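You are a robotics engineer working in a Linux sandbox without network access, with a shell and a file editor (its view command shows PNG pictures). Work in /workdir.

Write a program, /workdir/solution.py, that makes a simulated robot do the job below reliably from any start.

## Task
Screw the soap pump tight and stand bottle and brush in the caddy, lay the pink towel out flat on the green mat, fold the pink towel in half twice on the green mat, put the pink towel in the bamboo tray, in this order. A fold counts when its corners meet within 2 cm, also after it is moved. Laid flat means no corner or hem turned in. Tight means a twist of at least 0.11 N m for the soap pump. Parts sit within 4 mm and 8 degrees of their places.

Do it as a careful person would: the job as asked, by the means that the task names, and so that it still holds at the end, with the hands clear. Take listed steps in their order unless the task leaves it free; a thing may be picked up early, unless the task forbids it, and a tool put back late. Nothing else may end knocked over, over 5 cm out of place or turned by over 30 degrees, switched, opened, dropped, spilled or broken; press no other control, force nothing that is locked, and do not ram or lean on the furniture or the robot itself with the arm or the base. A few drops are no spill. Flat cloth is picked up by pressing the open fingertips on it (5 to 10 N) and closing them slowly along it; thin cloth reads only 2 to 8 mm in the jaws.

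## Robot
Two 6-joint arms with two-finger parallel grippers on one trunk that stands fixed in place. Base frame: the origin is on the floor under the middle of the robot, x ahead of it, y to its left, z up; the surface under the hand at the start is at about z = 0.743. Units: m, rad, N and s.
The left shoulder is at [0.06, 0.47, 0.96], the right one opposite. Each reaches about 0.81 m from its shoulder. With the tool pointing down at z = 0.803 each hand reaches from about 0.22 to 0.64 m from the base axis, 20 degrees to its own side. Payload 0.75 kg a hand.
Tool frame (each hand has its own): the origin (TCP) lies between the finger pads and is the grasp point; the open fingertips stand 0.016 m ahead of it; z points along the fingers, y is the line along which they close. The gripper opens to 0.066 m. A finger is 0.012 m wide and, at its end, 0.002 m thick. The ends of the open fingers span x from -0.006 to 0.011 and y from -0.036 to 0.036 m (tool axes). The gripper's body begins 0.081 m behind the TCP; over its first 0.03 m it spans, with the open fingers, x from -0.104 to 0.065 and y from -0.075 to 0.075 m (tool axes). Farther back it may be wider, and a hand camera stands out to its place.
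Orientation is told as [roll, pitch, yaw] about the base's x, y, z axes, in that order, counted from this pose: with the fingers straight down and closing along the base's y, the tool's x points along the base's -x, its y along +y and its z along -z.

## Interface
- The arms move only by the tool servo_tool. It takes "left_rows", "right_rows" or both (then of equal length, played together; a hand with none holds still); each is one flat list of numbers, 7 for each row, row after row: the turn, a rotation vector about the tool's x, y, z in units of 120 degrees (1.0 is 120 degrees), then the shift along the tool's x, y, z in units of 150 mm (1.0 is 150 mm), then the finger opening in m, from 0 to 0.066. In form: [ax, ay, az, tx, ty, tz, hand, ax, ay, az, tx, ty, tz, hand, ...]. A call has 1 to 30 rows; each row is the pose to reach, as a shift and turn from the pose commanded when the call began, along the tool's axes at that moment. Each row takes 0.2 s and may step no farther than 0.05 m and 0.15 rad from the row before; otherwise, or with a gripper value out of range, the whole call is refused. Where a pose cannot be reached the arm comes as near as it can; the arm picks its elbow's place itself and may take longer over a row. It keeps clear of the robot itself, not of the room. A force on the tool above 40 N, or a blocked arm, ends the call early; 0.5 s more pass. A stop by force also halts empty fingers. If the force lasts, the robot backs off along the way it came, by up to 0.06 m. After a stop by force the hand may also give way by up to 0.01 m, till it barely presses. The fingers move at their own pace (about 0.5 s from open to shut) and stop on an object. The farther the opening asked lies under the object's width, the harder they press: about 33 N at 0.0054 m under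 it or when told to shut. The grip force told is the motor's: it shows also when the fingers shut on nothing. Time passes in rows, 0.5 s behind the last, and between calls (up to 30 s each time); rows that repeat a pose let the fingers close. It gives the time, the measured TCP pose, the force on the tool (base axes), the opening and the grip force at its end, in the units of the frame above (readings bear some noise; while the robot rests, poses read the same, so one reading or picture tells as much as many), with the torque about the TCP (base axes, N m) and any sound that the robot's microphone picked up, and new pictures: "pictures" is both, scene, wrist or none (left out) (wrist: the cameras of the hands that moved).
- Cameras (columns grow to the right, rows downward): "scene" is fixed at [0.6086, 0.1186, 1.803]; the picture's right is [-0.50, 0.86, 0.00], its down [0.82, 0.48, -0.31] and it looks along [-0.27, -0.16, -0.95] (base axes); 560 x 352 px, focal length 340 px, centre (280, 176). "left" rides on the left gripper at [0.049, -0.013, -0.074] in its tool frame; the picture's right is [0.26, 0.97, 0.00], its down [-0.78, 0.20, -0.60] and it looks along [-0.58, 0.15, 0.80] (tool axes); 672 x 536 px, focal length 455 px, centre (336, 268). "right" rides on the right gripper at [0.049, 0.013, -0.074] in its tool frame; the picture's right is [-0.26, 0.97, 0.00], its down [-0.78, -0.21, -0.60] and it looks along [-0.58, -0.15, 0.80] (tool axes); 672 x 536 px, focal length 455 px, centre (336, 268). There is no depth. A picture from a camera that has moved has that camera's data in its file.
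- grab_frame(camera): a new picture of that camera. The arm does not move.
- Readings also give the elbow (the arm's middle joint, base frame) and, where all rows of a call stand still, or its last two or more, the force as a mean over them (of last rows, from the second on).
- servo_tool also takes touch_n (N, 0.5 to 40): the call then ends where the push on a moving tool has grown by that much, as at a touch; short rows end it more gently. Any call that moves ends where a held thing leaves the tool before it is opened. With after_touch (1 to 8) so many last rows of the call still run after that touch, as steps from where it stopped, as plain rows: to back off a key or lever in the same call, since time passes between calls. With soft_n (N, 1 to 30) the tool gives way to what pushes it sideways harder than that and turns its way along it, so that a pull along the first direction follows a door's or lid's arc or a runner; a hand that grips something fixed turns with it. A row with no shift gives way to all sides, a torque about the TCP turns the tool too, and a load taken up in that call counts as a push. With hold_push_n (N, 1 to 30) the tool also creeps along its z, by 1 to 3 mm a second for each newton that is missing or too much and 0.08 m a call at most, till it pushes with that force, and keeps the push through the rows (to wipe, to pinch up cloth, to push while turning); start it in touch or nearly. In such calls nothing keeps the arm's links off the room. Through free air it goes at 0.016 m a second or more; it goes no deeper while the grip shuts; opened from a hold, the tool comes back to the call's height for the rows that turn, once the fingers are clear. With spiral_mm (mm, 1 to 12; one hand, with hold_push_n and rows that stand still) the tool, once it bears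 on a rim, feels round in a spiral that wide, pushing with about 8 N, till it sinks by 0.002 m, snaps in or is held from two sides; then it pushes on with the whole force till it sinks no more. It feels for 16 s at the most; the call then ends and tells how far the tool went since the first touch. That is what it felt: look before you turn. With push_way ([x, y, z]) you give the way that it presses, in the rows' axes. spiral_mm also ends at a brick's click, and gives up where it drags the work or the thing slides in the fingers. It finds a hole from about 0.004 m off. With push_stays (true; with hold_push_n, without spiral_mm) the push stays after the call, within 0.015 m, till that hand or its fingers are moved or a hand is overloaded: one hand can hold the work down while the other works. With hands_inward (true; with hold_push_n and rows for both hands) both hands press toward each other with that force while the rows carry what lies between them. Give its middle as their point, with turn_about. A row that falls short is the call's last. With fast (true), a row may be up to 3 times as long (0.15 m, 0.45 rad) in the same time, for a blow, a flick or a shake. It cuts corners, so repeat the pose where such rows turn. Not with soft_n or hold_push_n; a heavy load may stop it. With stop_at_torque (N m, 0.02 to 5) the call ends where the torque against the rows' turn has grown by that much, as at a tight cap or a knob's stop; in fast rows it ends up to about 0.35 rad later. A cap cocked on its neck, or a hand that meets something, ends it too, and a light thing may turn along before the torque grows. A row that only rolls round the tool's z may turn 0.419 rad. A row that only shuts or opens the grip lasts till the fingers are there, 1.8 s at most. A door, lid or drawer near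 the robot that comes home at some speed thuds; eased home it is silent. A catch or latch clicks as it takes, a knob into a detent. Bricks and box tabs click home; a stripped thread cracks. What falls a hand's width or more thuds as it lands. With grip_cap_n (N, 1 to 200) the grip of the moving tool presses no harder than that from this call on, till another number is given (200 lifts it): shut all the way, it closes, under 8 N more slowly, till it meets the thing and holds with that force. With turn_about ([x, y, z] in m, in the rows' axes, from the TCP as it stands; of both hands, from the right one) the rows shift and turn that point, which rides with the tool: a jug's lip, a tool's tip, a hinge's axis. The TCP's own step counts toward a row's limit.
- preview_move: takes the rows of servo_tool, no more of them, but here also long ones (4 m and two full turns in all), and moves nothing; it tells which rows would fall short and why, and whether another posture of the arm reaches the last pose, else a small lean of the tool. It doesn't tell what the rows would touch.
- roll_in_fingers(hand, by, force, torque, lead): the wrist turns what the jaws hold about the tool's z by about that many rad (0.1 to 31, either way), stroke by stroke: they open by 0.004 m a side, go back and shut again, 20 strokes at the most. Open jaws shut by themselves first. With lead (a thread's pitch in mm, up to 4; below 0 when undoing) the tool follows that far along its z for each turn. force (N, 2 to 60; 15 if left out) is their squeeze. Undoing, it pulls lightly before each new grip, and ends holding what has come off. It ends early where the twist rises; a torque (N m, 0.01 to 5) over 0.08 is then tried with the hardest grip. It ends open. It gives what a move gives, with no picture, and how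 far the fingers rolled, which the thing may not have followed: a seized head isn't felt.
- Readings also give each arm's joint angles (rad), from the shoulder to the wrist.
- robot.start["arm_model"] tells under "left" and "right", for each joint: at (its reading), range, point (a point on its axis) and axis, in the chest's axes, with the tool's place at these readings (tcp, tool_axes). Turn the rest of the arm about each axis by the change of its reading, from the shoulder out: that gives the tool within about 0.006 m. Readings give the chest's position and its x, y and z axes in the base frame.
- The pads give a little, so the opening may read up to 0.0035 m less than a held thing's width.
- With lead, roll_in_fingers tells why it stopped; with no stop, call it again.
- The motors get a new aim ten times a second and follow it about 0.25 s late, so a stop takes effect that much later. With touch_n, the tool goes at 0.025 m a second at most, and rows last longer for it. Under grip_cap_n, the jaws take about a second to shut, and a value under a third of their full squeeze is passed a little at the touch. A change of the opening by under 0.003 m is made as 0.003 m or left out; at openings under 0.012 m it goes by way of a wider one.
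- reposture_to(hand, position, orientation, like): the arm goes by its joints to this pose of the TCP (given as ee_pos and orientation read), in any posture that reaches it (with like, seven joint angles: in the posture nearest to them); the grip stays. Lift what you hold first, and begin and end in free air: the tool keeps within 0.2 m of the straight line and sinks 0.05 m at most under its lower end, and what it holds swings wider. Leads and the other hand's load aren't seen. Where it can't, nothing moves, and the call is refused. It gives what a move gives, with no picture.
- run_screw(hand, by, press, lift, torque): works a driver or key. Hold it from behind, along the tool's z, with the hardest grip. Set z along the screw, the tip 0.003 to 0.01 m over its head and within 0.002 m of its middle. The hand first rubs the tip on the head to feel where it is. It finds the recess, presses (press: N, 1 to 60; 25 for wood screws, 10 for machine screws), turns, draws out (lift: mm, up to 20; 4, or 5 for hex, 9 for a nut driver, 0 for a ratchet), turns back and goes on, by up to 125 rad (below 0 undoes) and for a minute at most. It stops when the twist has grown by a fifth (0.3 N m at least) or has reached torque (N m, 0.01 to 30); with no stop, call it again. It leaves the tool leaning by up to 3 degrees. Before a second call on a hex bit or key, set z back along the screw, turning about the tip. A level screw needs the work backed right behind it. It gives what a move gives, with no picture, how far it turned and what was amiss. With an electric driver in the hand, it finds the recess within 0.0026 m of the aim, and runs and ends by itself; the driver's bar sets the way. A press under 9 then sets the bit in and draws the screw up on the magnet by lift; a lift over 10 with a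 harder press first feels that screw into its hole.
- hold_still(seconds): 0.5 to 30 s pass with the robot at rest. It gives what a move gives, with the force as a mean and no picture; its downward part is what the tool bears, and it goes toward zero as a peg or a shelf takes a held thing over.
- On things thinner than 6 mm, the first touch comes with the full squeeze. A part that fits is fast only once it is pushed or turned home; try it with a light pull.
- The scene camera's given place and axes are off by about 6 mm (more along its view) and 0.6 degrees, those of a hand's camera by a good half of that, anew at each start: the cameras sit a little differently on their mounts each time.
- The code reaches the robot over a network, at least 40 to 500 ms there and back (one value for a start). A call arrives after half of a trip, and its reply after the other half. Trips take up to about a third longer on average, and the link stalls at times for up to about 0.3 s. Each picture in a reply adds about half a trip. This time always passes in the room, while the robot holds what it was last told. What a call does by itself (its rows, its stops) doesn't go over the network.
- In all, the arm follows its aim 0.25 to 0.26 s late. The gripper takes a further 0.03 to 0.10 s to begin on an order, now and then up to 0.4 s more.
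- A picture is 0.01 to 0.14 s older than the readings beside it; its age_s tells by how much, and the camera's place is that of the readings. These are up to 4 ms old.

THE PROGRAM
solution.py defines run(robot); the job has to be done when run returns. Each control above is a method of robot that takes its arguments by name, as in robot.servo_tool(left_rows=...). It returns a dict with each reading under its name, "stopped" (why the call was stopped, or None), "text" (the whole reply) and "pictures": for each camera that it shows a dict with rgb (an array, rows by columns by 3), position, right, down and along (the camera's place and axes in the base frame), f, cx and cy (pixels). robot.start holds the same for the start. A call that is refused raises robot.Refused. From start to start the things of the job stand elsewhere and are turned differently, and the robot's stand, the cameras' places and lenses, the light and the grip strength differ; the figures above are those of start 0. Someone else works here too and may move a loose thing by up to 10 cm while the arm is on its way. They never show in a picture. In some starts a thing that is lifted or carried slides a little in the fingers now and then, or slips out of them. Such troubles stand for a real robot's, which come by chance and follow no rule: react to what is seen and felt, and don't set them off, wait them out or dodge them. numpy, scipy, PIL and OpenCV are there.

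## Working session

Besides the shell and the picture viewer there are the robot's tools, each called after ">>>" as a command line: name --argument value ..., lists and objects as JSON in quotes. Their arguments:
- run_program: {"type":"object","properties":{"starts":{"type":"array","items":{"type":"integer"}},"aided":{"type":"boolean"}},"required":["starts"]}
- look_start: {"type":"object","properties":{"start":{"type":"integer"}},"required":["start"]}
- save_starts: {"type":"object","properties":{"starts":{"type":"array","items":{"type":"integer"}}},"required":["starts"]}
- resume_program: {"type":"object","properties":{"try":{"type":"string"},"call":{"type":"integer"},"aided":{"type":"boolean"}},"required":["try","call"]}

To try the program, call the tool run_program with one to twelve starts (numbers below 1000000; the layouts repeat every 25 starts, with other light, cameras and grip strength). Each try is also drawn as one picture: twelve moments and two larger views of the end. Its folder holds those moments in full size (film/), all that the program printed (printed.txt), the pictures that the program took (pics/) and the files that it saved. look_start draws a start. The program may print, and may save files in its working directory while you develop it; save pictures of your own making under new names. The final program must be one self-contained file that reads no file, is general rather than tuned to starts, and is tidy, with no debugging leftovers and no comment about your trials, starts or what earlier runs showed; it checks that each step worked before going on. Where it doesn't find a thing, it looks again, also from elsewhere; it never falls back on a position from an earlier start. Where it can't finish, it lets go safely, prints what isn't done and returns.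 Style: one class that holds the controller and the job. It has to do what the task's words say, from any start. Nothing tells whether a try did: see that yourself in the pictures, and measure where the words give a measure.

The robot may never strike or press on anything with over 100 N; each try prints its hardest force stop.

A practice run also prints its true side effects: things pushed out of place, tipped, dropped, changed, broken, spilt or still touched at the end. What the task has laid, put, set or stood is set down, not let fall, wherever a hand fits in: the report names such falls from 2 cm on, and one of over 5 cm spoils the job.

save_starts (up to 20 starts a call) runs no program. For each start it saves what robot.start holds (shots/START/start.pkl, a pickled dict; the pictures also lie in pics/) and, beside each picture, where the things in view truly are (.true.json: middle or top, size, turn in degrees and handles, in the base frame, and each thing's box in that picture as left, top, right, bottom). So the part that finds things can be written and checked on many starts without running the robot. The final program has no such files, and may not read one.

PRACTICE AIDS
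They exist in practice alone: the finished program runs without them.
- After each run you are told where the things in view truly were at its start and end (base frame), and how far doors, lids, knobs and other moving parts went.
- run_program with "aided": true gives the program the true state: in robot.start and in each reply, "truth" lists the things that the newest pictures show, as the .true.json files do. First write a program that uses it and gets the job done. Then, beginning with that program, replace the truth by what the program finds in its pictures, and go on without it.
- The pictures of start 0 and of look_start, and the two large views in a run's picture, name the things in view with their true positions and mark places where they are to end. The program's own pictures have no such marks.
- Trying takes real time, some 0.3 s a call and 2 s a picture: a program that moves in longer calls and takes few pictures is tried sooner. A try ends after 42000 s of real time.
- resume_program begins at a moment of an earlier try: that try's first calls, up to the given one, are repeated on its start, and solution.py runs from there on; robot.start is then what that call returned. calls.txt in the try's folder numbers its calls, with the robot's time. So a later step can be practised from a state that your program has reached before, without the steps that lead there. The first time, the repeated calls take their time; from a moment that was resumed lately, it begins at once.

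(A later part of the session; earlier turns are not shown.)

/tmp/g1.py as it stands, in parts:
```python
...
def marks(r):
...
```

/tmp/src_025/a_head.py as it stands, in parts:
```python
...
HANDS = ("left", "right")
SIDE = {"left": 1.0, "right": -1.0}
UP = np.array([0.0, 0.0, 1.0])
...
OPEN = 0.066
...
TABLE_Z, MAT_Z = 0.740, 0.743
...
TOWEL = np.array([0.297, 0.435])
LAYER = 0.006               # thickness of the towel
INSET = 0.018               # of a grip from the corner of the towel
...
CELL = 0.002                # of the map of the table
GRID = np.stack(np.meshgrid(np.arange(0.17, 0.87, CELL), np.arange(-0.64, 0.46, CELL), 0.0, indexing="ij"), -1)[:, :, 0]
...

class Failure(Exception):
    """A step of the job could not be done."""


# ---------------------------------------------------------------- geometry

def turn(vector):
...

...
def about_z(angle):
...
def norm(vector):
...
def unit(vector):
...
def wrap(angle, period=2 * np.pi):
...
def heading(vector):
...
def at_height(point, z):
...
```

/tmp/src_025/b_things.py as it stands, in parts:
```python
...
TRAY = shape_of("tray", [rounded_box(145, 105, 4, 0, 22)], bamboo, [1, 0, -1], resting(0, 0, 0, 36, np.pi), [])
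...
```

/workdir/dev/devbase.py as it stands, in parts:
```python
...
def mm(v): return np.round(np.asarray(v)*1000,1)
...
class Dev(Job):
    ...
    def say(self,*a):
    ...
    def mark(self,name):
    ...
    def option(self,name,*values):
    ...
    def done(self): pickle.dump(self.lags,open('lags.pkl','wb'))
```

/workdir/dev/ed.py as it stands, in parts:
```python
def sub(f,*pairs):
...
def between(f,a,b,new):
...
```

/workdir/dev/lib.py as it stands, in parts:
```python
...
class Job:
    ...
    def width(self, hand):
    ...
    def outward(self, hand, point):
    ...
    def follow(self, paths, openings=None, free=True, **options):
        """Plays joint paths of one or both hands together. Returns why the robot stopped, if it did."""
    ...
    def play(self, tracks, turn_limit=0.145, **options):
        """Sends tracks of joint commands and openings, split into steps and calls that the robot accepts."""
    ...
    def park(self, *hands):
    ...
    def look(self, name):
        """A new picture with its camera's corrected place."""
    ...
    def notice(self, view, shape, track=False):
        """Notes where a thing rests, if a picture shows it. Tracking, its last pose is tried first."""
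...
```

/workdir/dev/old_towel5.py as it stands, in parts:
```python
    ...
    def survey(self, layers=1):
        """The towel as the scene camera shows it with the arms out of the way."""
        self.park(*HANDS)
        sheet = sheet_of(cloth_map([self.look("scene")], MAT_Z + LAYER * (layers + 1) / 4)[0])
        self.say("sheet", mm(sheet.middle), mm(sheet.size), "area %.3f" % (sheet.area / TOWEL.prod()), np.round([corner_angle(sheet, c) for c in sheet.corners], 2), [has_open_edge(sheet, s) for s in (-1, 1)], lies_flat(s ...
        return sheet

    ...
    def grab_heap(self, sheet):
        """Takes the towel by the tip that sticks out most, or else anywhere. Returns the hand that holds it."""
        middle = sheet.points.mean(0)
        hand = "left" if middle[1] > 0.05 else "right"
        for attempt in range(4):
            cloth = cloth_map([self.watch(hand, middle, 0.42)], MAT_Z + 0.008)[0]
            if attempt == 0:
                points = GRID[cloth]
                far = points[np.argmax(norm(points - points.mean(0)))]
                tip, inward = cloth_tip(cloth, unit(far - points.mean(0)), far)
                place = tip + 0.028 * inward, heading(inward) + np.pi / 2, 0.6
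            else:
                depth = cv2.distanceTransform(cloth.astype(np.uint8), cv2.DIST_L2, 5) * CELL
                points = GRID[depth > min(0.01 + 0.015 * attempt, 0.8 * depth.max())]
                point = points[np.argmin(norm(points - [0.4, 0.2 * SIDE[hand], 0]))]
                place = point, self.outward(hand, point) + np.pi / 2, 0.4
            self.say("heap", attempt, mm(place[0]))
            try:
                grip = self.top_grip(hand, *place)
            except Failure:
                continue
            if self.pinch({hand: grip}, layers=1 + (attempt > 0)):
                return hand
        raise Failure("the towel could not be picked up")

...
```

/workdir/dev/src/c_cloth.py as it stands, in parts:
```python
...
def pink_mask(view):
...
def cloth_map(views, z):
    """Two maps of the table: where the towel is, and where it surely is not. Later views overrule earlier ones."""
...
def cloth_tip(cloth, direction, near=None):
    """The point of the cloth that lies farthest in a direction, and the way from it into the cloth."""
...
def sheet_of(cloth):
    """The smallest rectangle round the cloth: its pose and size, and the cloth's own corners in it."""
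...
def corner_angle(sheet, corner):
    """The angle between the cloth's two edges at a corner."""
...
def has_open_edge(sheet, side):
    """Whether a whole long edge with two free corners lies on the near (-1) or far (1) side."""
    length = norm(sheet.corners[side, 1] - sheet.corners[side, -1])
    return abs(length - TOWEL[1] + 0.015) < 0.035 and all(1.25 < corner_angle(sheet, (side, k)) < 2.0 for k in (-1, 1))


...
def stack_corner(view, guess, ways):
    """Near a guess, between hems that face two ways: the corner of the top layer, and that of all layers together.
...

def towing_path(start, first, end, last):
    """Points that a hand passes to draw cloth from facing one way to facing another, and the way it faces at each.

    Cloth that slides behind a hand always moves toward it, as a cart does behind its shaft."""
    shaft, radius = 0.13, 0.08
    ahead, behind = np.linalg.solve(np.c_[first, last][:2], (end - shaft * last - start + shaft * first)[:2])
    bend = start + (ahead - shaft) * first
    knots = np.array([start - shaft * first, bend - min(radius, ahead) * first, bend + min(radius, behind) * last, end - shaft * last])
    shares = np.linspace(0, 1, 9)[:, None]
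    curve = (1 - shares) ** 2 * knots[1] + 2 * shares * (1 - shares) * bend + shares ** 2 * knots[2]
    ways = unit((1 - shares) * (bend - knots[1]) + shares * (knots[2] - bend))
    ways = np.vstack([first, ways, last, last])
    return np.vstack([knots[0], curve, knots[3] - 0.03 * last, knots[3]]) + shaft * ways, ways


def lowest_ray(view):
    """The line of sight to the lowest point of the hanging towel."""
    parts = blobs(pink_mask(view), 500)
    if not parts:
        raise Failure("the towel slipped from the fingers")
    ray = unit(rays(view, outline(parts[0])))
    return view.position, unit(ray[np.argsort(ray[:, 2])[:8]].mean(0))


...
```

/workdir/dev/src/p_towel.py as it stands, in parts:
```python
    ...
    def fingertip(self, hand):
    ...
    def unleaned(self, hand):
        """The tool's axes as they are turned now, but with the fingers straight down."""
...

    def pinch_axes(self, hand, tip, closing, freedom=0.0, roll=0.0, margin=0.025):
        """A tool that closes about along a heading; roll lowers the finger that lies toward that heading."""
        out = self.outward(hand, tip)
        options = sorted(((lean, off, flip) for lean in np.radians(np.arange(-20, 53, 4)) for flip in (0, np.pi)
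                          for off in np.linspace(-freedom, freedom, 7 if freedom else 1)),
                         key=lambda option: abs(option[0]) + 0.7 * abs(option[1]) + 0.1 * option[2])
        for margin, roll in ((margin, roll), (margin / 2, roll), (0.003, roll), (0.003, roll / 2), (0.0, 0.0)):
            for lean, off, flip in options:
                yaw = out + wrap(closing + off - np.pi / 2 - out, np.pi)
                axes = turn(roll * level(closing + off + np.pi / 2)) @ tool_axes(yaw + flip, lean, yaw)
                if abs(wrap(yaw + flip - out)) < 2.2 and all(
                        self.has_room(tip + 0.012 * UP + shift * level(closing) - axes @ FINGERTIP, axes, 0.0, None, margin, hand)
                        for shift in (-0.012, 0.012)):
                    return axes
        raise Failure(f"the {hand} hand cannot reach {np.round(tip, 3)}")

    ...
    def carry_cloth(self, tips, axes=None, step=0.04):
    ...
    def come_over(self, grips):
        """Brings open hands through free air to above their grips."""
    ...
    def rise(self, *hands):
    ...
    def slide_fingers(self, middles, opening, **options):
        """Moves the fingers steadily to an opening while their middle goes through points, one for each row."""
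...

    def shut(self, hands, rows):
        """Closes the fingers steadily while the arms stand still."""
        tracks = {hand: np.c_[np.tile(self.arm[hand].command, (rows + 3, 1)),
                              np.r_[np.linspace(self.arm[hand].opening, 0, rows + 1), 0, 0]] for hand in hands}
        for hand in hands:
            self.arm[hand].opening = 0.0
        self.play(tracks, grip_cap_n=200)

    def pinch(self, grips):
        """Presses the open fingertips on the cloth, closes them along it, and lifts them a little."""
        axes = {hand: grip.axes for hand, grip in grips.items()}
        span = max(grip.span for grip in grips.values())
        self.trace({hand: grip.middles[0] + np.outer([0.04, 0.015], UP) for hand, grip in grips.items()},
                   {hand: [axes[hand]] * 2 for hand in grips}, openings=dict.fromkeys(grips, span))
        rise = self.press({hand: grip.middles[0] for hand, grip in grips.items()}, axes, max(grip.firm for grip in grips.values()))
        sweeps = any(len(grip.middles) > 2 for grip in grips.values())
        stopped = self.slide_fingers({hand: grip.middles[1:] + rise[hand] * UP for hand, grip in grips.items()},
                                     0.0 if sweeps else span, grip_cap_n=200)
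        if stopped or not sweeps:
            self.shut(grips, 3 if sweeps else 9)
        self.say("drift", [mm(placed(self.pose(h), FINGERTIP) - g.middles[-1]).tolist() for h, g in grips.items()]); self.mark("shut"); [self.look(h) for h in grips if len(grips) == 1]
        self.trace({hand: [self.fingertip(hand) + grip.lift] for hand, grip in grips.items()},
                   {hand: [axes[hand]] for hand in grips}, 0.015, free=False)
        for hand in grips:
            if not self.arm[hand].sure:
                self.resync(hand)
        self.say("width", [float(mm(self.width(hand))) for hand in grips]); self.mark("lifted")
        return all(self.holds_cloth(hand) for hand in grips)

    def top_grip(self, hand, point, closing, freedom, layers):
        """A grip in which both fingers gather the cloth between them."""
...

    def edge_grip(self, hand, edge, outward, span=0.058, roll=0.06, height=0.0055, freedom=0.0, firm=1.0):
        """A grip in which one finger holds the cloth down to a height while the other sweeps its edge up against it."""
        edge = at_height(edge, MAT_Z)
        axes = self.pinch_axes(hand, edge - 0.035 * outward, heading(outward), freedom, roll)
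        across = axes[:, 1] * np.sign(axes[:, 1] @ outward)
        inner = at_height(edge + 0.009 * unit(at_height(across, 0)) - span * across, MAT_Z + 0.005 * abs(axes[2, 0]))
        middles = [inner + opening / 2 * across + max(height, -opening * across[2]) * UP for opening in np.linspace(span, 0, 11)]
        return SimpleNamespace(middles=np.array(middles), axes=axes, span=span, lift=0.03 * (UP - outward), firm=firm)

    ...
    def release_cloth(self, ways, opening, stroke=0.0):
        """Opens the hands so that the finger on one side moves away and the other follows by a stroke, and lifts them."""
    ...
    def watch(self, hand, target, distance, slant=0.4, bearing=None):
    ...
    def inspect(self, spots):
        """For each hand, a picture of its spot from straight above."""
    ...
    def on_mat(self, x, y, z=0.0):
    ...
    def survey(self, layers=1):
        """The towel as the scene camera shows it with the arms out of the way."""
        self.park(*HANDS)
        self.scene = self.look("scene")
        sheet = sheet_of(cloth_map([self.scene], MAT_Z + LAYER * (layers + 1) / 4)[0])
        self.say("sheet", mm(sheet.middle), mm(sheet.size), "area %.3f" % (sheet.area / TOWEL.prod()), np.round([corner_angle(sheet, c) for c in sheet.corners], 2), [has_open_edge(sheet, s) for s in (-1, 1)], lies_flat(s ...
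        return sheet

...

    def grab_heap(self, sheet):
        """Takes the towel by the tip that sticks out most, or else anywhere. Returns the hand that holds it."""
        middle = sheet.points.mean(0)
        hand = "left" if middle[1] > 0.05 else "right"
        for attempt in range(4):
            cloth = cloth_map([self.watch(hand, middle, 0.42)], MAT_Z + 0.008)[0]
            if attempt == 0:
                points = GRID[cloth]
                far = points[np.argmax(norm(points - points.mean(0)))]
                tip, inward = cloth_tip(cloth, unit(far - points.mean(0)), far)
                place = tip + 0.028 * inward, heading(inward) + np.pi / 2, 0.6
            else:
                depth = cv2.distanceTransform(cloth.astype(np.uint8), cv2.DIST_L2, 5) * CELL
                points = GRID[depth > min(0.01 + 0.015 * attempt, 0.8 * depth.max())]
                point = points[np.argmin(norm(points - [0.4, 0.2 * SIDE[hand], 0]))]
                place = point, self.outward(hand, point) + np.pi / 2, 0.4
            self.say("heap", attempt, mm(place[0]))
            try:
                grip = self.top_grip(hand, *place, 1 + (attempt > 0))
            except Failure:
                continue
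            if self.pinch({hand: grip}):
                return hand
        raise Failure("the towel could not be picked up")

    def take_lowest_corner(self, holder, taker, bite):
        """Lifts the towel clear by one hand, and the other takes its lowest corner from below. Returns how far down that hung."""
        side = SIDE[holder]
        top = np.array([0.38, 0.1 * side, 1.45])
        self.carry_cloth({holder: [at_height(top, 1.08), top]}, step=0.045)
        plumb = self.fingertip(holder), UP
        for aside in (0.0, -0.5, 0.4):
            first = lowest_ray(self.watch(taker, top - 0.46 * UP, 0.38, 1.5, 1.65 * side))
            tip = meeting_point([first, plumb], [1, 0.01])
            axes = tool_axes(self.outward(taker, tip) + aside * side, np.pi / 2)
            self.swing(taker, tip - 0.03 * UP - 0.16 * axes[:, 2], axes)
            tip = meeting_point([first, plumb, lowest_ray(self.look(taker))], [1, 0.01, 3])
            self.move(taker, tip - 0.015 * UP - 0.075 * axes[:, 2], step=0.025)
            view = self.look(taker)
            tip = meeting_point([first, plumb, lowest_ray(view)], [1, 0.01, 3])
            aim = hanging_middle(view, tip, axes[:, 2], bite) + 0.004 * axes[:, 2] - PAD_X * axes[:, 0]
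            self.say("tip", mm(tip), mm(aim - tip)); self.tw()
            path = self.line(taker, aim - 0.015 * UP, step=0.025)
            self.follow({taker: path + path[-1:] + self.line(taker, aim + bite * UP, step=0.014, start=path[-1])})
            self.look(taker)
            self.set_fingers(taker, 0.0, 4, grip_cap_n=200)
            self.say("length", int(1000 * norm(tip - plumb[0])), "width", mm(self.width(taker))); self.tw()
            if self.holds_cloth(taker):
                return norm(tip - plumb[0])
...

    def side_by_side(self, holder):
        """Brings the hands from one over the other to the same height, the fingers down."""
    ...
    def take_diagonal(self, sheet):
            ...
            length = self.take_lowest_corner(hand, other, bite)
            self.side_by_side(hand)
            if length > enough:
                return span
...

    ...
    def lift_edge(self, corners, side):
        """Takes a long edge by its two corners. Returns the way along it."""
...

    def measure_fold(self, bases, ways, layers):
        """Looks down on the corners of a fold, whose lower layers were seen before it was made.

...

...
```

```bash
cd /workdir/dev; grep -h "FOLD1\|FOLD2" ../runs/025_*/log.txt | cut -c1-120; grep -h "gap" ../runs/025_*/log.txt | awk '{print $3,$NF,$(NF-1)}' | head -0; python3 - <<'EOF'
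import sys; sys.path.insert(0,'/tmp')
from g1 import *
for r in sorted(glob.glob('/workdir/runs/025_*')):
    M=marks(r)
    for i,m in enumerate(M):
        if m[0]=='FOLD1':
            g=[x[2] for x in M[:i] if x[0]=='gap'][-2:]
            print(r[-3:],m[2],[ast.literal_eval(x[x.index('['):])[3:] for x in g])
EOF
cat /tmp/t3.py; cat mock.py | head -60
```

```text
[350.5] FOLD1 [[-4, -12, 9], [3, 6, 21]]
[400.1] FOLD2 10.8 [[0, 0, 0], [-1, 4, 7], [0, 7, 13], [4, 10, 19]]
[162.6] FOLD1 [[-4, -25, 19], [2, -1, 7]]
[200.8] FOLD2 9.1 [[0, 0, 0], [2, -1, 6], [6, -2, 12], [9, 1, 23]]
[428.2] FOLD1 [[-5, -18, 20], [-1, 3, 21]]
[466.3] FOLD2 16.0 [[0, 0, 0], [-4, 3, 9], [3, 3, 14], [12, 2, 23]]
[194.1] FOLD1 [[-2, -10, 11], [8, -6, 13]]
[233.8] FOLD2 7.8 [[0, 0, 0], [5, -6, 2], [3, -7, 8], [6, 0, 16]]
[454.4] FOLD1 [[-7, -9, 8], [-1, -6, 6]]
[500.6] FOLD2 21.3 [[0, 0, 0], [-1, -5, 7], [2, 3, 18], [13, 11, 23]]
[230.3] FOLD1 [[-5, -19, 19], [-3, -2, 5]]
[278.1] FOLD2 17.1 [[0, 0, 0], [-1, -2, 5], [5, -13, 13], [15, -8, 25]]
[254.2] FOLD1 [[-8, -13, 11], [-2, 5, 17]]
[299.4] FOLD2 12.2 [[0, 0, 0], [-2, 5, 7], [2, 2, 13], [7, 10, 19]]
[237.4] FOLD1 [[1, -12, 11], [3, -3, 16]]
[276.4] FOLD2 11.3 [[0, 0, 0], [1, -3, 6], [8, -8, 12], [5, -1, 20]]
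[263.9] FOLD1 [[0, -15, 20], [5, 6, 18]]
[306.1] FOLD2 11.4 [[0, 0, 0], [3, 6, 6], [0, -5, 11], [3, 3, 23]]
[163.1] FOLD1 [[-5, -10, 3], [0, 3, 7]]
[203.0] FOLD2 15.8 [[0, 0, 0], [-4, 3, 5], [5, -10, 20], [9, 2, 21]]
[500.6] FOLD1 [[3, -5, 16], [10, -5, 14]]
[540.4] FOLD2 14.3 [[0, 0, 0], [10, -1, 8], [5, -7, 20], [2, 7, 19]]
[209.3] FOLD1 [[-10, -17, 14], [0, 1, 15]]
[250.8] FOLD2 15.0 [[0, 0, 0], [-2, 1, 6], [4, -4, 11], [13, 2, 26]]
[324.3] FOLD1 [[2, -9, 18], [10, -4, 18]]
[364.8] FOLD2 13.0 [[0, 0, 0], [6, -4, 6], [7, -11, 12], [6, -2, 21]]
[138.7] FOLD1 [[1, -21, 15], [9, 2, 11]]
[178.5] FOLD2 10.2 [[0, 0, 0], [8, 3, 4], [8, -2, 12], [10, 2, 24]]
[537.2] FOLD1 [[3, -13, 22], [13, -4, 14]]
[577.4] FOLD2 24.8 [[0, 0, 0], [10, -4, 6], [-7, 8, 2], [-9, 12, 20]]
100 [[-4, -12, 9], [3, 6, 21]] [[[0.1, 13.5], [-6.0, 16.1], [-6.0, 13.5]], [[0.0, 7.1], [-0.5, 9.6], [-0.5, 7.1]]]
101 [[-4, -25, 19], [2, -1, 7]] [[[0.7, 26.2], [3.3, 25.7], [0.7, 26.2]], [[5.0, 2.7], [-4.0, 8.0], [-4.0, 2.7]]]
101 [[-5, -18, 20], [-1, 3, 21]] [[[-0.0, 21.8], [-1.8, 20.4], [-1.8, 21.8]], [[0.0, 1.4], [5.9, 3.5], [0.0, 1.4]]]
102 [[-2, -10, 11], [8, -6, 13]] [[[1.4, 12.4], [-0.5, 10.6], [-0.5, 12.4]], [[6.4, -0.0], [5.0, -1.8], [6.4, -1.8]]]
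103 [[-7, -9, 8], [-1, -6, 6]] [[[0.0, 11.6], [-6.0, 11.5], [-6.0, 11.6]], [[0.0, 0.8], [0.5, -6.8], [0.0, -6.8]]]
104 [[-5, -19, 19], [-3, -2, 5]] [[[0.1, 20.5], [-3.9, 16.0], [-3.9, 20.5]], [[0.4, 1.0], [-10.5, 6.1], [-10.5, 1.0]]]
105 [[-8, -13, 11], [-2, 5, 17]] [[[0.1, 13.5], [-7.3, 12.9], [-7.3, 13.5]], [[0.2, 5.4], [1.5, 5.8], [0.2, 5.4]]]
119 [[1, -12, 11], [3, -3, 16]] [[[3.3, 14.1], [3.3, 10.2], [3.3, 14.1]], [[1.6, -0.0], [6.6, -1.5], [1.6, -1.5]]]
120 [[0, -15, 20], [5, 6, 18]] [[[10.2, 14.7], [7.4, 14.7], [10.2, 14.7]], [[4.2, 4.2], [-0.9, 6.1], [-0.9, 4.2]]]
121 [[-5, -10, 3], [0, 3, 7]] [[[1.2, 11.3], [-6.6, 17.1], [-6.6, 11.3]], [[6.0, 3.9], [2.1, 8.5], [2.1, 3.9]]]
121 [[3, -5, 16], [10, -5, 14]] [[[4.4, 7.2], [0.9, 13.1], [0.9, 7.2]], [[10.5, 1.3], [-3.2, 1.8], [10.5, 1.3]]]
122 [[-10, -17, 14], [0, 1, 15]] [[[1.0, 17.8], [-5.3, 14.3], [-5.3, 17.8]], [[0.0, 1.6], [0.1, 2.7], [0.0, 1.6]]]
123 [[2, -9, 18], [10, -4, 18]] [[[0.4, 13.6], [-5.2, 12.1], [-5.2, 13.6]], [[9.0, 0.8], [-1.5, -0.1], [9.0, -0.1]]]
124 [[1, -21, 15], [9, 2, 11]] [[[-0.0, 23.3], [0.7, 24.5], [-0.0, 23.3]], [[8.3, 4.8], [-2.7, 14.7], [8.3, 4.8]]]
124 [[3, -13, 22], [13, -4, 14]] [[[7.0, 15.3], [15.5, 12.4], [7.0, 15.3]], [[11.4, 1.0], [13.5, -0.0], [11.4, -0.0]]]
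import sys; sys.path.insert(0,'/workdir/dev')
from mock import *
Mock.resync=lambda s,h:None
def mask(x,y,sx,sy,yaw=0):
    L=(GRID-[x,y,0])@about_z(yaw); return (abs(L[...,0])<sx/2)&(abs(L[...,1])<sy/2)
for k,mat in enumerate([(.38,-.005,0),(.43,.045,0),(.43,-.005,0),(.38,.045,0)]*3):
    j=Mock(mat); j.loud=k==int(sys.argv[1]); j.scene=None
    j.things={FILLED.name:(j.on_mat(-.08,.315,0.0),about_z(k))}
    j.notice=lambda *a:True; j.things['tray']=(j.on_mat(-.01,-.39),np.eye(3))
    xc=mat[0]+np.clip(.4-mat[0],-.022,.022); yc=mat[1]-.01; yaw=[0,.1,-.1][k//4]
    lib.stack_corner=lambda v,g,w:(g-.008*w[0]-.005*w[1],g+.005*w[0])
    try:
        corners=j.fold_long(sheet_of(mask(xc,yc,.297,.435,yaw))); j.say('--- fold2')
        heap=mask(xc-.07,-.06,.155,.22,yaw); lib.cloth_map=lambda v,z:(heap,~heap)
        j.fold_across(corners); j.park(*HANDS); j.say('--- stow')
        j.how=(.066,.25,.018,.6,.05,0.); j.stow(sheet_of(heap)); j.park(*HANDS)
        print(k,round(j.t),'maxstep',[round(np.abs(np.diff(j.trail[h],axis=0)).max(),2) for h in HANDS])
    except Failure as e:
        import traceback; print(k,e,[f.name for f in traceback.extract_tb(e.__traceback__)])
"""kinematic dry run: perfect arms, no pictures"""
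import sys,pickle; sys.path.insert(0,'/workdir/dev')
import lib; from lib import *
np.set_printoptions(precision=3,suppress=True,linewidth=170)
lib.mm=mm=lambda v: np.round(np.asarray(v)*1000,1)
class Mock(Job):
    def __init__(s,mat=(.38,-.005,0)):
        super().__init__(SimpleNamespace(start=pickle.load(open('/workdir/shots/0/start.pkl','rb')))); s.mat=np.array(mat); s.t=0; s.variant=0; s.loud=True
        for h in HANDS: s.arm[h].goal=PARK_POSTURE.copy(); s.arm[h].sure=True
        s.trail={h:[] for h in HANDS}
    def say(s,*a):
        if s.loud: print('[%.1f]'%s.t,*a)
    def tw(s): return {'own_corners':[s.on_mat(x,y-.02) for x in(-.14,.14) for y in (-.215,.215)]}
    def state(s,n): pass
    def mark(s,n): pass
    def joints(s,h): return s.arm[h].goal
    def pose(s,h): p,R=s.goal(h); return p+.005*UP,R
    def read_joints(s,h): return s.arm[h].goal
    def width(s,h): return max(s.arm[h].opening,.003)
    def play(s,tracks,**o): s.t+=.2*len(next(iter(tracks.values())))+.7
    def follow(s,paths,openings=None,free=True,**o):
        n=max(map(len,paths.values())); s.t+=.2*n+.7
        for h,p in paths.items():
            p=np.array([s.arm[h].goal]+list(p)); s.trail[h]+=list(p); s.arm[h].goal=p[-1]
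            if openings and h in openings: s.arm[h].opening=float(np.ravel(openings[h])[-1])
            P,R=s.goal(h); s.say(h,len(p)-1,'tip',mm(P+R@FINGERTIP),'lean %.0f'%np.degrees(np.arccos(-R[2,2])),'q',p[-1],'maxstep %.2f'%np.abs(np.diff(p,axis=0)).max())
    def look(s,name):
        s.t+=.4
        v=s.hand_view(name,s.joints(name)) if name!='scene' else SimpleNamespace(name=name)
        v.n=0; return v
```

```bash
cd /workdir/dev; cp -r src /tmp/src_026; cat > /tmp/e1.py <<'EOF'
import sys,re; sys.path.insert(0,'/workdir/dev')
from ed import *
P='/workdir/dev/src/p_towel.py'
between('/workdir/dev/src/c_cloth.py','def towing_path','def lowest_ray','')
sub('/workdir/dev/src/a_head.py',('''class Failure(Exception):
    """A step of the job could not be done."""


''',''))
sub(P,
('def pinch_axes(self, hand, tip, closing, freedom=0.0, roll=0.0, margin=0.025):','def pinch_axes(self, hand, tip, closing, freedom=0.0, roll=0.0, margin=0.025, slant=0.0):'),
('key=lambda option: abs(option[0]) + 0.7','key=lambda option: abs(option[0] - slant) + 0.7'),
('def shut(self, hands, rows):','def shut(self, hands, rows, force):'),
('self.play(tracks, grip_cap_n=200)','self.play(tracks, grip_cap_n=force)'),
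('def pinch(self, grips):','def pinch(self, grips, force=200):'),
('self.shut(grips, 3 if sweeps else 9)','self.shut(grips, 3 if sweeps else 9, force)'),
('; self.mark("shut"); [self.look(h) for h in grips if len(grips) == 1]','; self.mark("shut")'),
('def edge_grip(self, hand, edge, outward, span=0.058, roll=0.06, height=0.0055, freedom=0.0, firm=1.0):','def edge_grip(self, hand, edge, outward, span=0.058, roll=0.06, height=0.0055, freedom=0.0):'),
('lift=0.03 * (UP - outward), firm=firm)','lift=0.03 * (UP - outward), firm=1.0)'),
('            self.look(taker)\n            self.set_fingers','            self.set_fingers'),
('''        self.scene = self.look("scene")
        sheet = sheet_of(cloth_map([self.scene], MAT_Z''','''        sheet = sheet_of(cloth_map([self.look("scene")], MAT_Z'''),
)
between(P,'    def grab_heap','            self.say("heap"','''    def grab_heap(self, sheet):
        """Takes a heap by the tip that sticks out most, a folded towel by its top layer. Returns the hand that holds it."""
        middle, folded = sheet.points.mean(0), sheet.area > 0.85 * sheet.size.prod()
        hand = "left" if middle[1] > 0.05 else "right"
        for attempt in range(4):
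            cloth = cloth_map([self.watch(hand, middle, 0.42)], MAT_Z + 0.008)[0]
            if attempt == 0 and not folded:
                points = GRID[cloth]
                far = points[np.argmax(norm(points - points.mean(0)))]
                tip, inward = cloth_tip(cloth, unit(far - points.mean(0)), far)
                place = tip + 0.028 * inward, heading(inward) + np.pi / 2, 0.6, 1
            else:
                depth = cv2.distanceTransform(cloth.astype(np.uint8), cv2.DIST_L2, 5) * CELL
                points = GRID[depth > min(0.01 + 0.015 * attempt + 0.035 * folded, 0.8 * depth.max())]
                point = points[np.argmin(norm(points - [0.4, 0.2 * SIDE[hand], 0]))]
                place = point, self.outward(hand, point) + np.pi / 2, 0.4, min(TOWEL.prod() / sheet.area, 4)
''')
sub(P,('grip = self.top_grip(hand, *place, 1 + (attempt > 0))','grip = self.top_grip(hand, *place)'),
('''        top = np.array([0.38, 0.1 * side, 1.45])
        self.carry_cloth({holder: [at_height(top, 1.08), top]}, step=0.045)
        plumb = self.fingertip(holder), UP
        for aside in (0.0, -0.5, 0.4):
            first = lowest_ray(self.watch(taker, top - 0.46 * UP, 0.38, 1.5, 1.65 * side))
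''','''        below = np.array([0.38, 0.1 * side, 0.99])
        self.carry_cloth({holder: [at_height(below, 1.08), at_height(below, 1.45)]}, step=0.045)
        for aside in (0.0, -0.5, 0.4):
            view = self.watch(taker, below, 0.38, 1.5, 1.65 * side)
            if pink_mask(view).sum() < 4000:
                self.carry_cloth({holder: [at_height(below, 1.3)]})
                view = self.look(taker)
            first, plumb = lowest_ray(view), (self.fingertip(holder), UP)
'''),
('''            self.side_by_side(hand)
''','''            if length > 0.37:
                self.side_by_side(hand)
            else:
                self.carry_cloth({hand: [self.fingertip(other) + length * np.array([0, 0.65 * SIDE[hand], 0.5])]})
'''))
sub('/workdir/dev/src/c_cloth.py',('''    return abs(length - TOWEL[1] + 0.015) < 0.035 and all(1.25 < corner_angle(sheet, (side, k)) < 2.0 for k in (-1, 1))''',
'''    return (sheet.area > 0.58 * TOWEL.prod() and abs(length - TOWEL[1] + 0.015) < 0.035
            and all(1.25 < corner_angle(sheet, (side, k)) < 2.0 for k in (-1, 1)))'''))
between(P,'    def measure_fold',None,'''    def check_fold(self, bases, ways, layers, limit):
        """Looks down on the corners of a fold, whose lowest layer is expected at these places, and makes sure that they meet.

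        Returns for each the corner of all layers together."""
        corners = {}
        for hand, view in self.inspect(bases).items():
            base = at_height(bases[hand], MAT_Z + 0.75 * layers * LAYER)
            top, corners[hand] = stack_corner(view, base - 0.005 * ways[hand].sum(0), ways[hand])
            seen, known = ways[hand] @ (corners[hand] - top), ways[hand] @ (base - top)
            gap = norm(np.where(seen > layers * LAYER / 2, seen, np.minimum(known, seen)))
            self.say("gap", hand, view.n, [mm(v).tolist() for v in (top, corners[hand], base, seen, known, gap)]); self.mark("check")
            if gap > limit:
                raise Failure(f"the corners of the folded towel lie {1000 * gap:.0f} mm apart")
        return corners

    def fold_long(self, sheet):
        """Carries the far corners over onto the near ones. Returns the near edge's corners."""
        first = self.lift_edge({hand: sheet.corners[1, SIDE[hand]] for hand in HANDS}, 1)
        along, middle = unit(sheet.corners[-1, 1] - sheet.corners[-1, -1]), (sheet.corners[-1, 1] + sheet.corners[-1, -1]) / 2
        across, paths = np.cross(along, UP), {}
        for hand in HANDS:
            start = self.fingertip(hand)
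            end = middle + (SIDE[hand] * (0.216 - INSET) - 0.004) * along + (0.053 if self.laid_by > 0 else 0.043) * across
            paths[hand] = [at_height(start + share * (end - start), MAT_Z + height)
                           for share, height in ((0.3, 0.085), (0.55, 0.095), (0.8, 0.06), (0.95, 0.028), (1, 0.018))]
        swing = about_z(heading(along) - heading(first))
        self.carry_cloth(paths, {hand: [swing @ self.unleaned(hand)] * 5 for hand in HANDS}, 0.02)
        self.release_cloth(dict.fromkeys(HANDS, -across), 0.05)
        return self.check_fold({hand: middle + SIDE[hand] * TOWEL[1] / 2 * along + 0.005 * across for hand in HANDS},
                               {hand: np.array([-across, SIDE[hand] * along]) for hand in HANDS}, 2, 0.0205)

    def fold_across(self, corners):
        """Carries the left end of the doubled towel over onto its right end. Returns the place of its four corners."""
        along = unit(corners["left"] - corners["right"])
        across = np.cross(along, UP)
        grips = {"left": self.edge_grip("left", corners["left"] + 0.055 * across - 0.002 * along, along, 0.058, 0.17, 0.0115)}
        self.park("right")
        self.come_over(grips)
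        if not self.pinch(grips):
            raise Failure("the towel could not be picked up")
        axes = self.unleaned("left")
        apex = np.array([self.fingertip("left")[0], 0.235, MAT_Z + 0.22])
        self.carry_cloth({"left": [at_height(self.fingertip("left"), MAT_Z + 0.14), apex, apex - 0.06 * along - 0.02 * UP]},
                         {"left": [axes] * 3}, 0.025)
        base = sheet_of(cloth_map([self.look("scene")], MAT_Z + LAYER)[0] & (GRID[..., 1] < 0.06))
        ways, axes = -base.axes.T[[1, 0]], about_z(heading(base.axes[:, 1]) - heading(along)) @ axes
        corner = base.corners[-1, -1] + 0.003 * ways.sum(0)
        self.say("base", mm(corner), mm(base.size)); self.mark("apex")
        end = at_height(corner - np.array([0.046, 0.058]) @ ways, MAT_Z + 0.028)
        self.carry_cloth({"left": [end - 0.03 * ways[0] + 0.025 * UP, end, end]}, {"left": [axes] * 3}, 0.02)
        self.follow({"left": [self.arm["left"].goal]})
        self.release_cloth({"left": ways[0]}, self.width("left") + 0.03, 0.027)
        self.park("left")
        return self.check_fold({"right": corner}, {"right": ways}, 4, 0.021)["right"]

    # ------------------------------------------------------------ putting the towel away

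    def find_tray(self):
        """The middle of the tray's floor, and its axes with x pointing away from the robot."""
        if not (self.notice(self.look("scene"), TRAY)
                or self.notice(self.watch("right", self.on_mat(0, -0.39), 0.45, 0.1, 0.0), TRAY)):
            raise Failure("the bamboo tray was not found")
        origin, frame = self.things[TRAY.name]
        return origin + 0.006 * UP, about_z(wrap(heading(frame[:, 0]), np.pi))

    def take_stack(self, sheet, corner):
        """Sets the fingers on the mat on both sides of the four corners, slides them up to the hems, and gathers them."""
        inward = unit(sheet.axes[:, 0] + sheet.axes[:, 1])
        slant, force = self.how
        middles = at_height(corner, MAT_Z) + np.outer([0.02, 0.029], inward)
        axes = self.pinch_axes("right", middles[1], heading(inward) + np.pi / 2, margin=0.008, slant=slant)
        grip = SimpleNamespace(middles=middles + 0.005 * abs(axes[2, 0]) * UP, axes=axes, span=OPEN,
                               lift=0.025 * (UP + 0.3 * inward), firm=0.4)
        self.say("corner", mm(corner), mm(grip.middles[-1]), axes[:, 2]); self.mark("before")
        self.come_over({"right": grip})
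        if not self.pinch({"right": grip}, force):
            raise Failure("the folded towel could not be picked up")
        return grip

    def stow(self, corner):
        """Lifts the folded towel by its four corners and lays it in the tray, the open end away from the robot."""
        sheet = self.survey(4)
        if sheet.area > 0.31 * TOWEL.prod():
            raise Failure("the towel's layers do not lie on each other")
        floor, frame = self.find_tray()
        grip = self.take_stack(sheet, corner)
        here, swing = at_height(grip.middles[-1], MAT_Z), frame @ about_z(np.pi / 2) @ sheet.axes.T
        pull, drop = unit(here - sheet.middle), 0.135 + norm(here - sheet.middle)
        pitched = turn(0.45 * np.cross(pull, UP)) @ grip.axes
        self.carry_cloth({"right": [here - 0.04 * pull + 0.14 * UP, here - 0.06 * pull + (drop + 0.04) * UP]},
                         {"right": [pitched] * 2}, 0.025)
        self.mark("hanging")
        middle = floor - 0.006 * frame[:, 0]
        end = middle + swing @ (grip.middles[-1] - sheet.middle)
        path = [at_height(end, floor[2] + height) - back * swing @ pull
                for back, height in ((drop, drop + 0.04), (drop - 0.005, drop - 0.005), (0.1, 0.105), (0.03, 0.035))]
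        self.carry_cloth({"right": path + [end + 0.006 * UP]}, {"right": [swing @ pitched] * 3 + [swing @ grip.axes] * 2}, 0.025)
        self.mark("over")
        self.slide_fingers({"right": [end + 0.004 * UP] * 5}, 0.058)
        self.rise("right")
        self.check_stowed(middle + swing @ (corner - sheet.middle), np.array([frame[:, 0], -frame[:, 1]]))

    def check_stowed(self, corner, ways):
        """Makes sure that the corners still meet and that all of the towel lies within the tray's rim."""
        view = self.inspect({"right": corner})["right"]
        top, outer = stack_corner(view, corner - 0.005 * ways.sum(0), ways)
        self.say("gap tray", view.n, [mm(v).tolist() for v in (top, outer, corner, ways @ (outer - top), norm(outer - top))]); self.mark("moved")
        self.side_looks(top)  #dev
        if norm(outer - top) > 0.018:
            raise Failure("the corners of the folded towel have shifted")
        sheet = self.survey(4)
        floor, frame = self.find_tray()
        reach = np.percentile(np.abs((sheet.points - floor) @ frame)[:, :2], 99.5, axis=0)
        self.say("reach", mm(reach))
        if sheet.area > 0.31 * TOWEL.prod() or np.any(reach > TRAY_HALF):
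            raise Failure("the towel does not lie folded within the tray")

    def put_towel_away(self):
        self.undone[1:] = TOWEL_STEPS
''')
EOF
python3 /tmp/e1.py; grep -n "TRAY" src/b_things.py; sed -n 1,75p src/b_things.py
```

```text
68:TRAY = shape_of("tray", [rounded_box(145, 105, 4, 0, 22)], bamboo, [1, 0, -1], resting(0, 0, 0, 36, np.pi), [])
69:SHAPES = {shape.name: shape for shape in (CADDY, FILLED, BOTTLE, DISPENSER, BRUSH, PUMP, TRAY)}
196:        if not (0.2 < spot[0] < 0.84 and (-0.6 if shape is TRAY else -0.27) < spot[1] < 0.62 and 0.4 < np.count_nonzero(drawn) / area < 2.5):
# ---------------------------------------------------------------- the small things in pictures

def lathed(*rings, middle=(0.0, 0.0)):
    """Points of a convex round body, from rings of (radius, height) in millimetres."""
    around = np.array([level(angle) for angle in np.linspace(0, 2 * np.pi, 24, endpoint=False)])
    return np.vstack([radius * around + [*middle, height] for radius, height in rings]) / 1000


def rounded_box(half_x, half_y, radius, bottom, top, x=0.0):
    return np.vstack([lathed((radius, bottom), (radius, top), middle=(x + i * (half_x - radius), k * (half_y - radius)))
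                      for i in (-1, 1) for k in (-1, 1)])


def black(bright, red, blue):
    neutral = (np.abs(red) < 0.14) & (np.abs(red + blue - 0.04) < 0.2)
    return [neutral & (bright < limit) for limit in (0.3, 0.4, 0.5, 0.62, 0.76, 0.92)]


def slate(bright, red, blue):
    neutral = (np.abs(red) < 0.16) & (np.abs(red + blue - 0.06) < 0.18)
    return [neutral & (bright * np.exp(4 * (red - blue)) < limit) for limit in (0.36, 0.45, 0.55, 0.66, 0.78, 0.92)]


def amber(bright, red, blue):
    return [(red - blue > 2 * limit) & (red > limit) & (blue < -0.03) & (bright < 0.9) for limit in (0.13, 0.2, 0.28)]


def wooden(bright, red, blue):
    return [(red - blue > limit) & (red > 0.08) & (red < 0.34) & (red + blue < 0) & (bright > 0.45) for limit in (0.3, 0.42)]


def bamboo(bright, red, blue):
    return [(red - blue > limit) & (red > 0.05) & (red + blue < 0.05) & (bright > 0.15) for limit in (0.3, 0.42, 0.54)]


def resting(height, tilt, roll, count, period=2 * np.pi):
    """The poses in which a thing can rest on the table, turned in so many steps."""
    return [(height * UP, about_z(period * k / count) @ about_y(tilt) @ about_z(roll)) for k in range(count)]


def shape_of(name, parts, masks, contrast, poses, columns, width=0.0, bulk=(), holes=(), cover=()):
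    """A thing as convex parts, with how its colour stands out and the poses in which it rests.

    Columns (middle, radius) enclose it; bulk is more of it in other colours; cover may hide the parts."""
    return SimpleNamespace(name=name, parts=parts, masks=masks, contrast=contrast, poses=poses, columns=columns,
                           width=width, bulk=list(bulk), holes=holes, cover=cover, middle=np.vstack(parts).mean(0))


SHOULDER = lathed((25, 69), (25, 78), (22.8, 85.5), (17.2, 90.5), (12, 94))
BOTTLE = shape_of("soap bottle", [SHOULDER, lathed((10, 90), (10, 108))], amber, [0.8, -1, -0.2], resting(0, 0, 0, 1),
                  [([0, 0, 0.082], 0.026)], 0.049, [lathed((26, 0), (26, 85), (12, 108))])
DISPENSER = shape_of("soap bottle with its pump", [SHOULDER], amber, BOTTLE.contrast, BOTTLE.poses,
                     [([0, 0, 0.112], 0.028)], 0.031, BOTTLE.bulk + [lathed((17, 90), (17, 140))],
                     cover=[lathed((17, 93), (17, 116), (11, 138))])
BRUSH = shape_of("brush", [lathed((18.5, 22), (18.5, 34)), lathed((8, 36), (13.5, 48), (15, 56), (13.4, 62), (7, 66))],
                 wooden, [1, 0, -1], resting(0, 0, 0, 1), [([0, 0, 0.047], 0.02)], 0.029, [lathed((20, 0), (20, 34))])
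PUMP = shape_of("soap pump", [lathed((15.7, 0), (15.7, 17), (13.5, 21)), lathed((4.5, 20), (4.5, 36)),
                              lathed((9.7, 33.7), (9.7, 42.8)), rounded_box(13.4, 3, 1, 36.8, 41.8, 13.4)],
                black, [0, -1, 0], resting(0, 0, 0, 12) + resting(0.0195, 1.79, 1.32, 18) + resting(0.0195, 1.79, -1.32, 18),
                [([0, 0, 0.012], 0.02), ([0.012, 0, 0.035], 0.016)], 0.031)
ROUND_PUMP = shape_of("pump without its nozzle", PUMP.parts[:-1], black, PUMP.contrast, [], [])
CADDY = shape_of("caddy", [rounded_box(68, 34, 12, 0, 34)], slate, [-2.2, 0, 1.2], resting(0, 0, 0, 15, np.pi),
                 [([x, 0, -0.004], 0.04) for x in (-0.036, 0, 0.036)],
                 holes=[lathed((26, 33.5), middle=(30, 0)), lathed((20, 33.5), middle=(-36, 0))])
IN_HOLE = [lathed((26.5, 30), (26.5, 93), (17, 102), (17, 124), (11, 146), middle=(30, 0))]
FILLED = shape_of("caddy with the bottle", CADDY.parts, slate, CADDY.contrast, resting(0, 0, 0, 30),
                  CADDY.columns + [([0.03, 0, 0.12], 0.028)], bulk=IN_HOLE, holes=CADDY.holes[1:], cover=IN_HOLE)
TRAY = shape_of("tray", [rounded_box(145, 105, 4, 0, 22)], bamboo, [1, 0, -1], resting(0, 0, 0, 36, np.pi), [])
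SHAPES = {shape.name: shape for shape in (CADDY, FILLED, BOTTLE, DISPENSER, BRUSH, PUMP, TRAY)}
HOLES = {DISPENSER.name: np.array([0.030, 0, 0.034]), BRUSH.name: np.array([-0.036, 0, 0.034])}
NECK = np.array([0, 0, 0.108])
SCREWED = np.array([0, 0, 0.096])   # the pump's lower rim over the bottle's foot
COLLAR_GRIP = 0.0215        # of the TCP over the pump's lower rim
# How far a fit may stray from a pose (shift and turn): seen from afar, from close by, and in the fingers.
ON_TABLE = np.array([0.008, 0.008, 0.0008, 0.003, 0.003, 0.2])
```

```bash
cd /workdir/dev; grep -h "see tray" ../runs/02*/log.txt; sed -n 150,239p src/b_things.py; grep -h "^\[.*TRAY" -B2 ../runs/025_*/log.txt | grep sheet
```

```text
[311.2]   see tray [370.0, -393.0, 740.0] tilt 0 err [1.0, 3.0, -0.0] q 0.00 
[351.4]   see tray [377.9, -387.6, 740.0] tilt 0 err [7.9, 7.4, -0.0] q 0.00 
[266.6]   see tray [424.4, -389.9, 740.0] tilt 0 err [4.4, 8.1, 0.0] q 0.00 
[397.5]   see tray [375.6, -392.6, 740.0] tilt 0 err [5.6, 2.4, -0.0] q 0.00 
[261.1]   see tray [372.3, -342.9, 740.0] tilt 0 err [2.3, 2.1, -0.0] q 0.00 
[315.2]   see tray [374.0, -390.2, 740.0] tilt 0 err [4.0, 4.8, -0.0] q 0.00 
[325.0]   see tray [369.8, -391.2, 740.0] tilt 0 err [-0.2, 3.8, 0.0] q 0.00 
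[378.8]   see tray [368.1, -392.0, 740.0] tilt 0 err [-1.9, 3.0, -0.0] q 0.00 
[459.6]   see tray [425.6, -338.6, 740.0] tilt 0 err [4.6, 6.4, -0.0] q 0.00 
[550.9]   see tray [372.2, -390.3, 740.0] tilt 0 err [2.2, 4.7, -0.0] q 0.00 
[418.4]   see tray [379.0, -388.2, 740.0] tilt 0 err [9.0, 6.8, -0.0] q 0.00 
[332.9]   see tray NONE
[383.5]   see tray [423.8, -344.3, 740.0] tilt 0 err [2.8, 3.7, -0.0] q 0.00 
[493.2]   see tray [376.8, -397.2, 740.0] tilt 0 err [6.8, -0.2, -0.0] q 0.00 
[548.8]   see tray [421.0, -390.1, 740.0] tilt 0 err [1.0, 4.9, -0.0] q 0.00 
[516.1]   see tray [371.6, -400.3, 740.0] tilt 0 err [1.6, -5.3, -0.0] q 0.00 
[541.0]   see tray [366.5, -395.8, 740.0] tilt 0 err [-3.5, -0.8, -0.0] q 0.00 
[417.6]   see tray [366.7, -399.3, 740.0] tilt 0 err [-3.3, -4.3, -0.0] q 0.00 
[531.0]   see tray [420.0, -347.7, 740.0] tilt 0 err [0.0, -2.7, -0.0] q 0.00 
[576.5]   see tray [371.2, -397.5, 740.0] tilt 0 err [-0.8, 0.5, -0.0] q 0.00 
[356.7]   see tray [376.6, -395.0, 740.0] tilt 0 err [6.6, -0.0, -0.0] q 0.00 
[424.7]   see tray [420.8, -406.6, 740.0] tilt 0 err [0.8, -11.6, -0.0] q 0.00 
[389.8]   see tray [421.5, -350.7, 740.0] tilt 0 err [0.5, -4.7, -0.0] q 0.00 
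[434.2]   see tray [375.0, -395.0, 740.0] tilt 0 err [5.0, -0.0, -0.0] q 0.00 
[374.4]   see tray [371.6, -345.5, 740.0] tilt 0 err [1.6, -0.5, -0.0] q 0.00 
[484.6]   see tray [379.1, -393.1, 740.0] tilt 0 err [9.1, 1.9, -0.0] q 0.00 
[296.1]   see tray [372.6, -405.0, 740.0] tilt 0 err [2.6, -10.0, -0.0] q 0.00 
[182.2]   see tray [372.5, -405.0, 740.0] tilt 0 err [2.5, -10.0, -0.0] q 0.00 
        groups = [shape.parts] + [[hole] for hole in shape.holes]
        points, normals = map(np.vstack, zip(*(contour(view, [placed(pose, part) for part in group]) for group in groups)))
        pixels, steps = project(view, points), np.arange(-reach - 1, reach + 1.1, 0.5)
        across = pixels[:, None] + normals[:, None] * steps[:, None]
        fall = -(np.gradient(sample(image, across), axis=1) * (sample(hidden, across) == 0))[:, 1:-1]
        visible = within(image, pixels, 4) & (sample(hidden, pixels) == 0)
        good = visible & (fall.max(1) > 0.015)
        found = pixels + normals * (steps[1] + 0.5 * peak_places(fall))[:, None]
        local = (points - pose[0]) @ pose[1]

        def misfit(x):
            return np.sum((project(view, placed(moved(x), local)) - found) * normals, 1)[good]

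        def robust(x):
            values = 3 * misfit(x) / reach
            return np.r_[5 * x / spread, np.sign(values) * reach / 3 * np.sqrt(np.log1p(values ** 2))]

        change = least_squares(robust, change, x_scale=spread, max_nfev=12).x
        pose = moved(change)
    return pose, np.sum(np.abs(misfit(change)) < reach) / max(visible.sum(), 0.3 * len(points))


def ground_height(mat, point):
    return MAT_Z if np.all(np.abs(((point - at_height(mat, 0)) @ about_z(mat[2]))[:2]) < MAT_HALF) else TABLE_Z


def centroid(mask):
    moments = cv2.moments(mask.view(np.uint8), True)
    return np.array([moments["m10"], moments["m01"]]) / max(moments["m00"], 1)


def showing(view, shape, pose):
    """The pixels in which a thing shows its own colour."""
    parts, cover = (silhouette(view, [placed(pose, part) for part in group]) for group in (shape.parts, shape.cover))
    return parts & ~cover


def match_blob(view, shape, blob, visible, mat):
    """The resting poses that put a thing's silhouette on a blob, each after its overlap with it."""
    middle, pixel, area = shape.middle, centroid(blob), np.count_nonzero(blob)
    options = []
    for origin, axes in shape.poses:
        height = placed((origin, axes), middle)[2]
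        height += ground_height(mat, on_plane(view, pixel, TABLE_Z + height))
        spot = on_plane(view, pixel, height)
        drawn = showing(view, shape, (spot - axes @ middle, axes)) & visible
        if not (0.2 < spot[0] < 0.84 and (-0.6 if shape is TRAY else -0.27) < spot[1] < 0.62 and 0.4 < np.count_nonzero(drawn) / area < 2.5):
            break
        pose = on_plane(view, 2 * pixel - centroid(drawn), height) - axes @ middle, axes
        drawn = showing(view, shape, pose) & visible
        options.append((np.count_nonzero(drawn & blob) / np.count_nonzero(drawn | blob), pose))
    return options


def find(view, shape, mat, hidden=False):
    """The pose of a thing that rests on the table in a picture, or None."""
    visible, options = ~(finger_mask(view) | hidden), []
    bright, red, blue = colours(view.rgb, view.white, 0.7)
    for mask in shape.masks(bright, red, blue):
        for blob in blobs(opened(mask & visible, 3 if view.name == "scene" else 5), 25)[:12]:
            blob = silhouette_of(blob)
            if shape.masks is not amber or np.median(red[blob]) > 0.3:
                options += match_blob(view, shape, blob, visible, mat)
    ranked, options = sorted(options, key=lambda option: -option[0]), []
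    for overlap, pose in ranked:
        if overlap > 0.55 and len(options) < 4 and not any(alike(pose, other, 0.004, 0.4) for _, other in options):
            options.append((overlap, pose))
    if shape is CADDY:
        options += [(overlap, (pose[0], pose[1] @ about_z(np.pi))) for overlap, pose in options]
    fits = [(overlap, *fit_outline(view, shape, pose, ON_TABLE, hidden)) for overlap, pose in options]
    _, pose, quality = max(fits, key=lambda fit: fit[0] + 2 * fit[2], default=(0, None, 0))
    return pose if quality > 0.6 else None


def silhouette_of(blob):
    return cv2.fillPoly(np.zeros(blob.shape, np.uint8), [np.int32(outline(blob))], 1) > 0


def facing_nozzle(view, foot):
    """The axes of an upright pump, from where the colour of its head reaches out beyond its round parts."""
    foot = fit_outline(view, ROUND_PUMP, (foot, np.eye(3)), CLOSE_BY / 2, reach=0.004)[0][0]
    bright, red, blue = colours(view.rgb, view.white)
    image = np.dstack([np.log(bright), 4 * red, 4 * blue])
    difference = image - np.median(sample(image, project(view, foot + lathed((5, 42.8)))), 0)
    body = silhouette(view, [foot + part * [1.13, 1.13, 1] for part in ROUND_PUMP.parts + [lathed((15.7, -4), (15.7, 0))]])
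    likeness = np.clip(0.6 - norm(np.maximum(difference, [0, -9, -9])), -0.1, 0.3) * ~(finger_mask(view) | body)
    frames = [about_z(angle) for angle in np.radians(np.arange(0, 360, 8))]
    scores = [likeness[silhouette(view, [placed((foot, axes), PUMP.parts[-1])])].sum() for axes in frames]
    return frames[np.argmax(gaussian_filter1d(scores, 1.0, mode="wrap"))]

[401.6] sheet [ 373.9 -391.7  743. ] [229.5 160. ] area 0.240 [1.83 1.89 0.95 1.71] [np.False_, np.False_] False
[473.2] sheet [ 417.8 -399.   743. ] [212.4 169.7] area 0.241 [1.79 1.78 1.4  2.01] [np.False_, np.False_] False
[432.4] sheet [ 415.1 -334.6  743. ] [224.7 164.4] area 0.261 [1.72 1.71 1.52 1.86] [np.False_, np.False_] False
[475.5] sheet [ 366.5 -382.   743. ] [222.7 165.4] area 0.242 [1.82 1.77 1.63 1.89] [np.False_, np.False_] False
[417.5] sheet [ 364.7 -343.6  743. ] [211.1 174.1] area 0.250 [1.76 1.77 1.41 1.73] [np.False_, np.False_] False
[521.7] sheet [ 372.  -387.8  743. ] [222.8 164. ] area 0.262 [1.82 1.89 1.74 1.81] [np.False_, np.False_] False
[336.6] sheet [ 378.5 -397.7  743. ] [223.7 172.7] area 0.255 [1.76 1.85 1.29 1.71] [np.False_, np.False_] False
```

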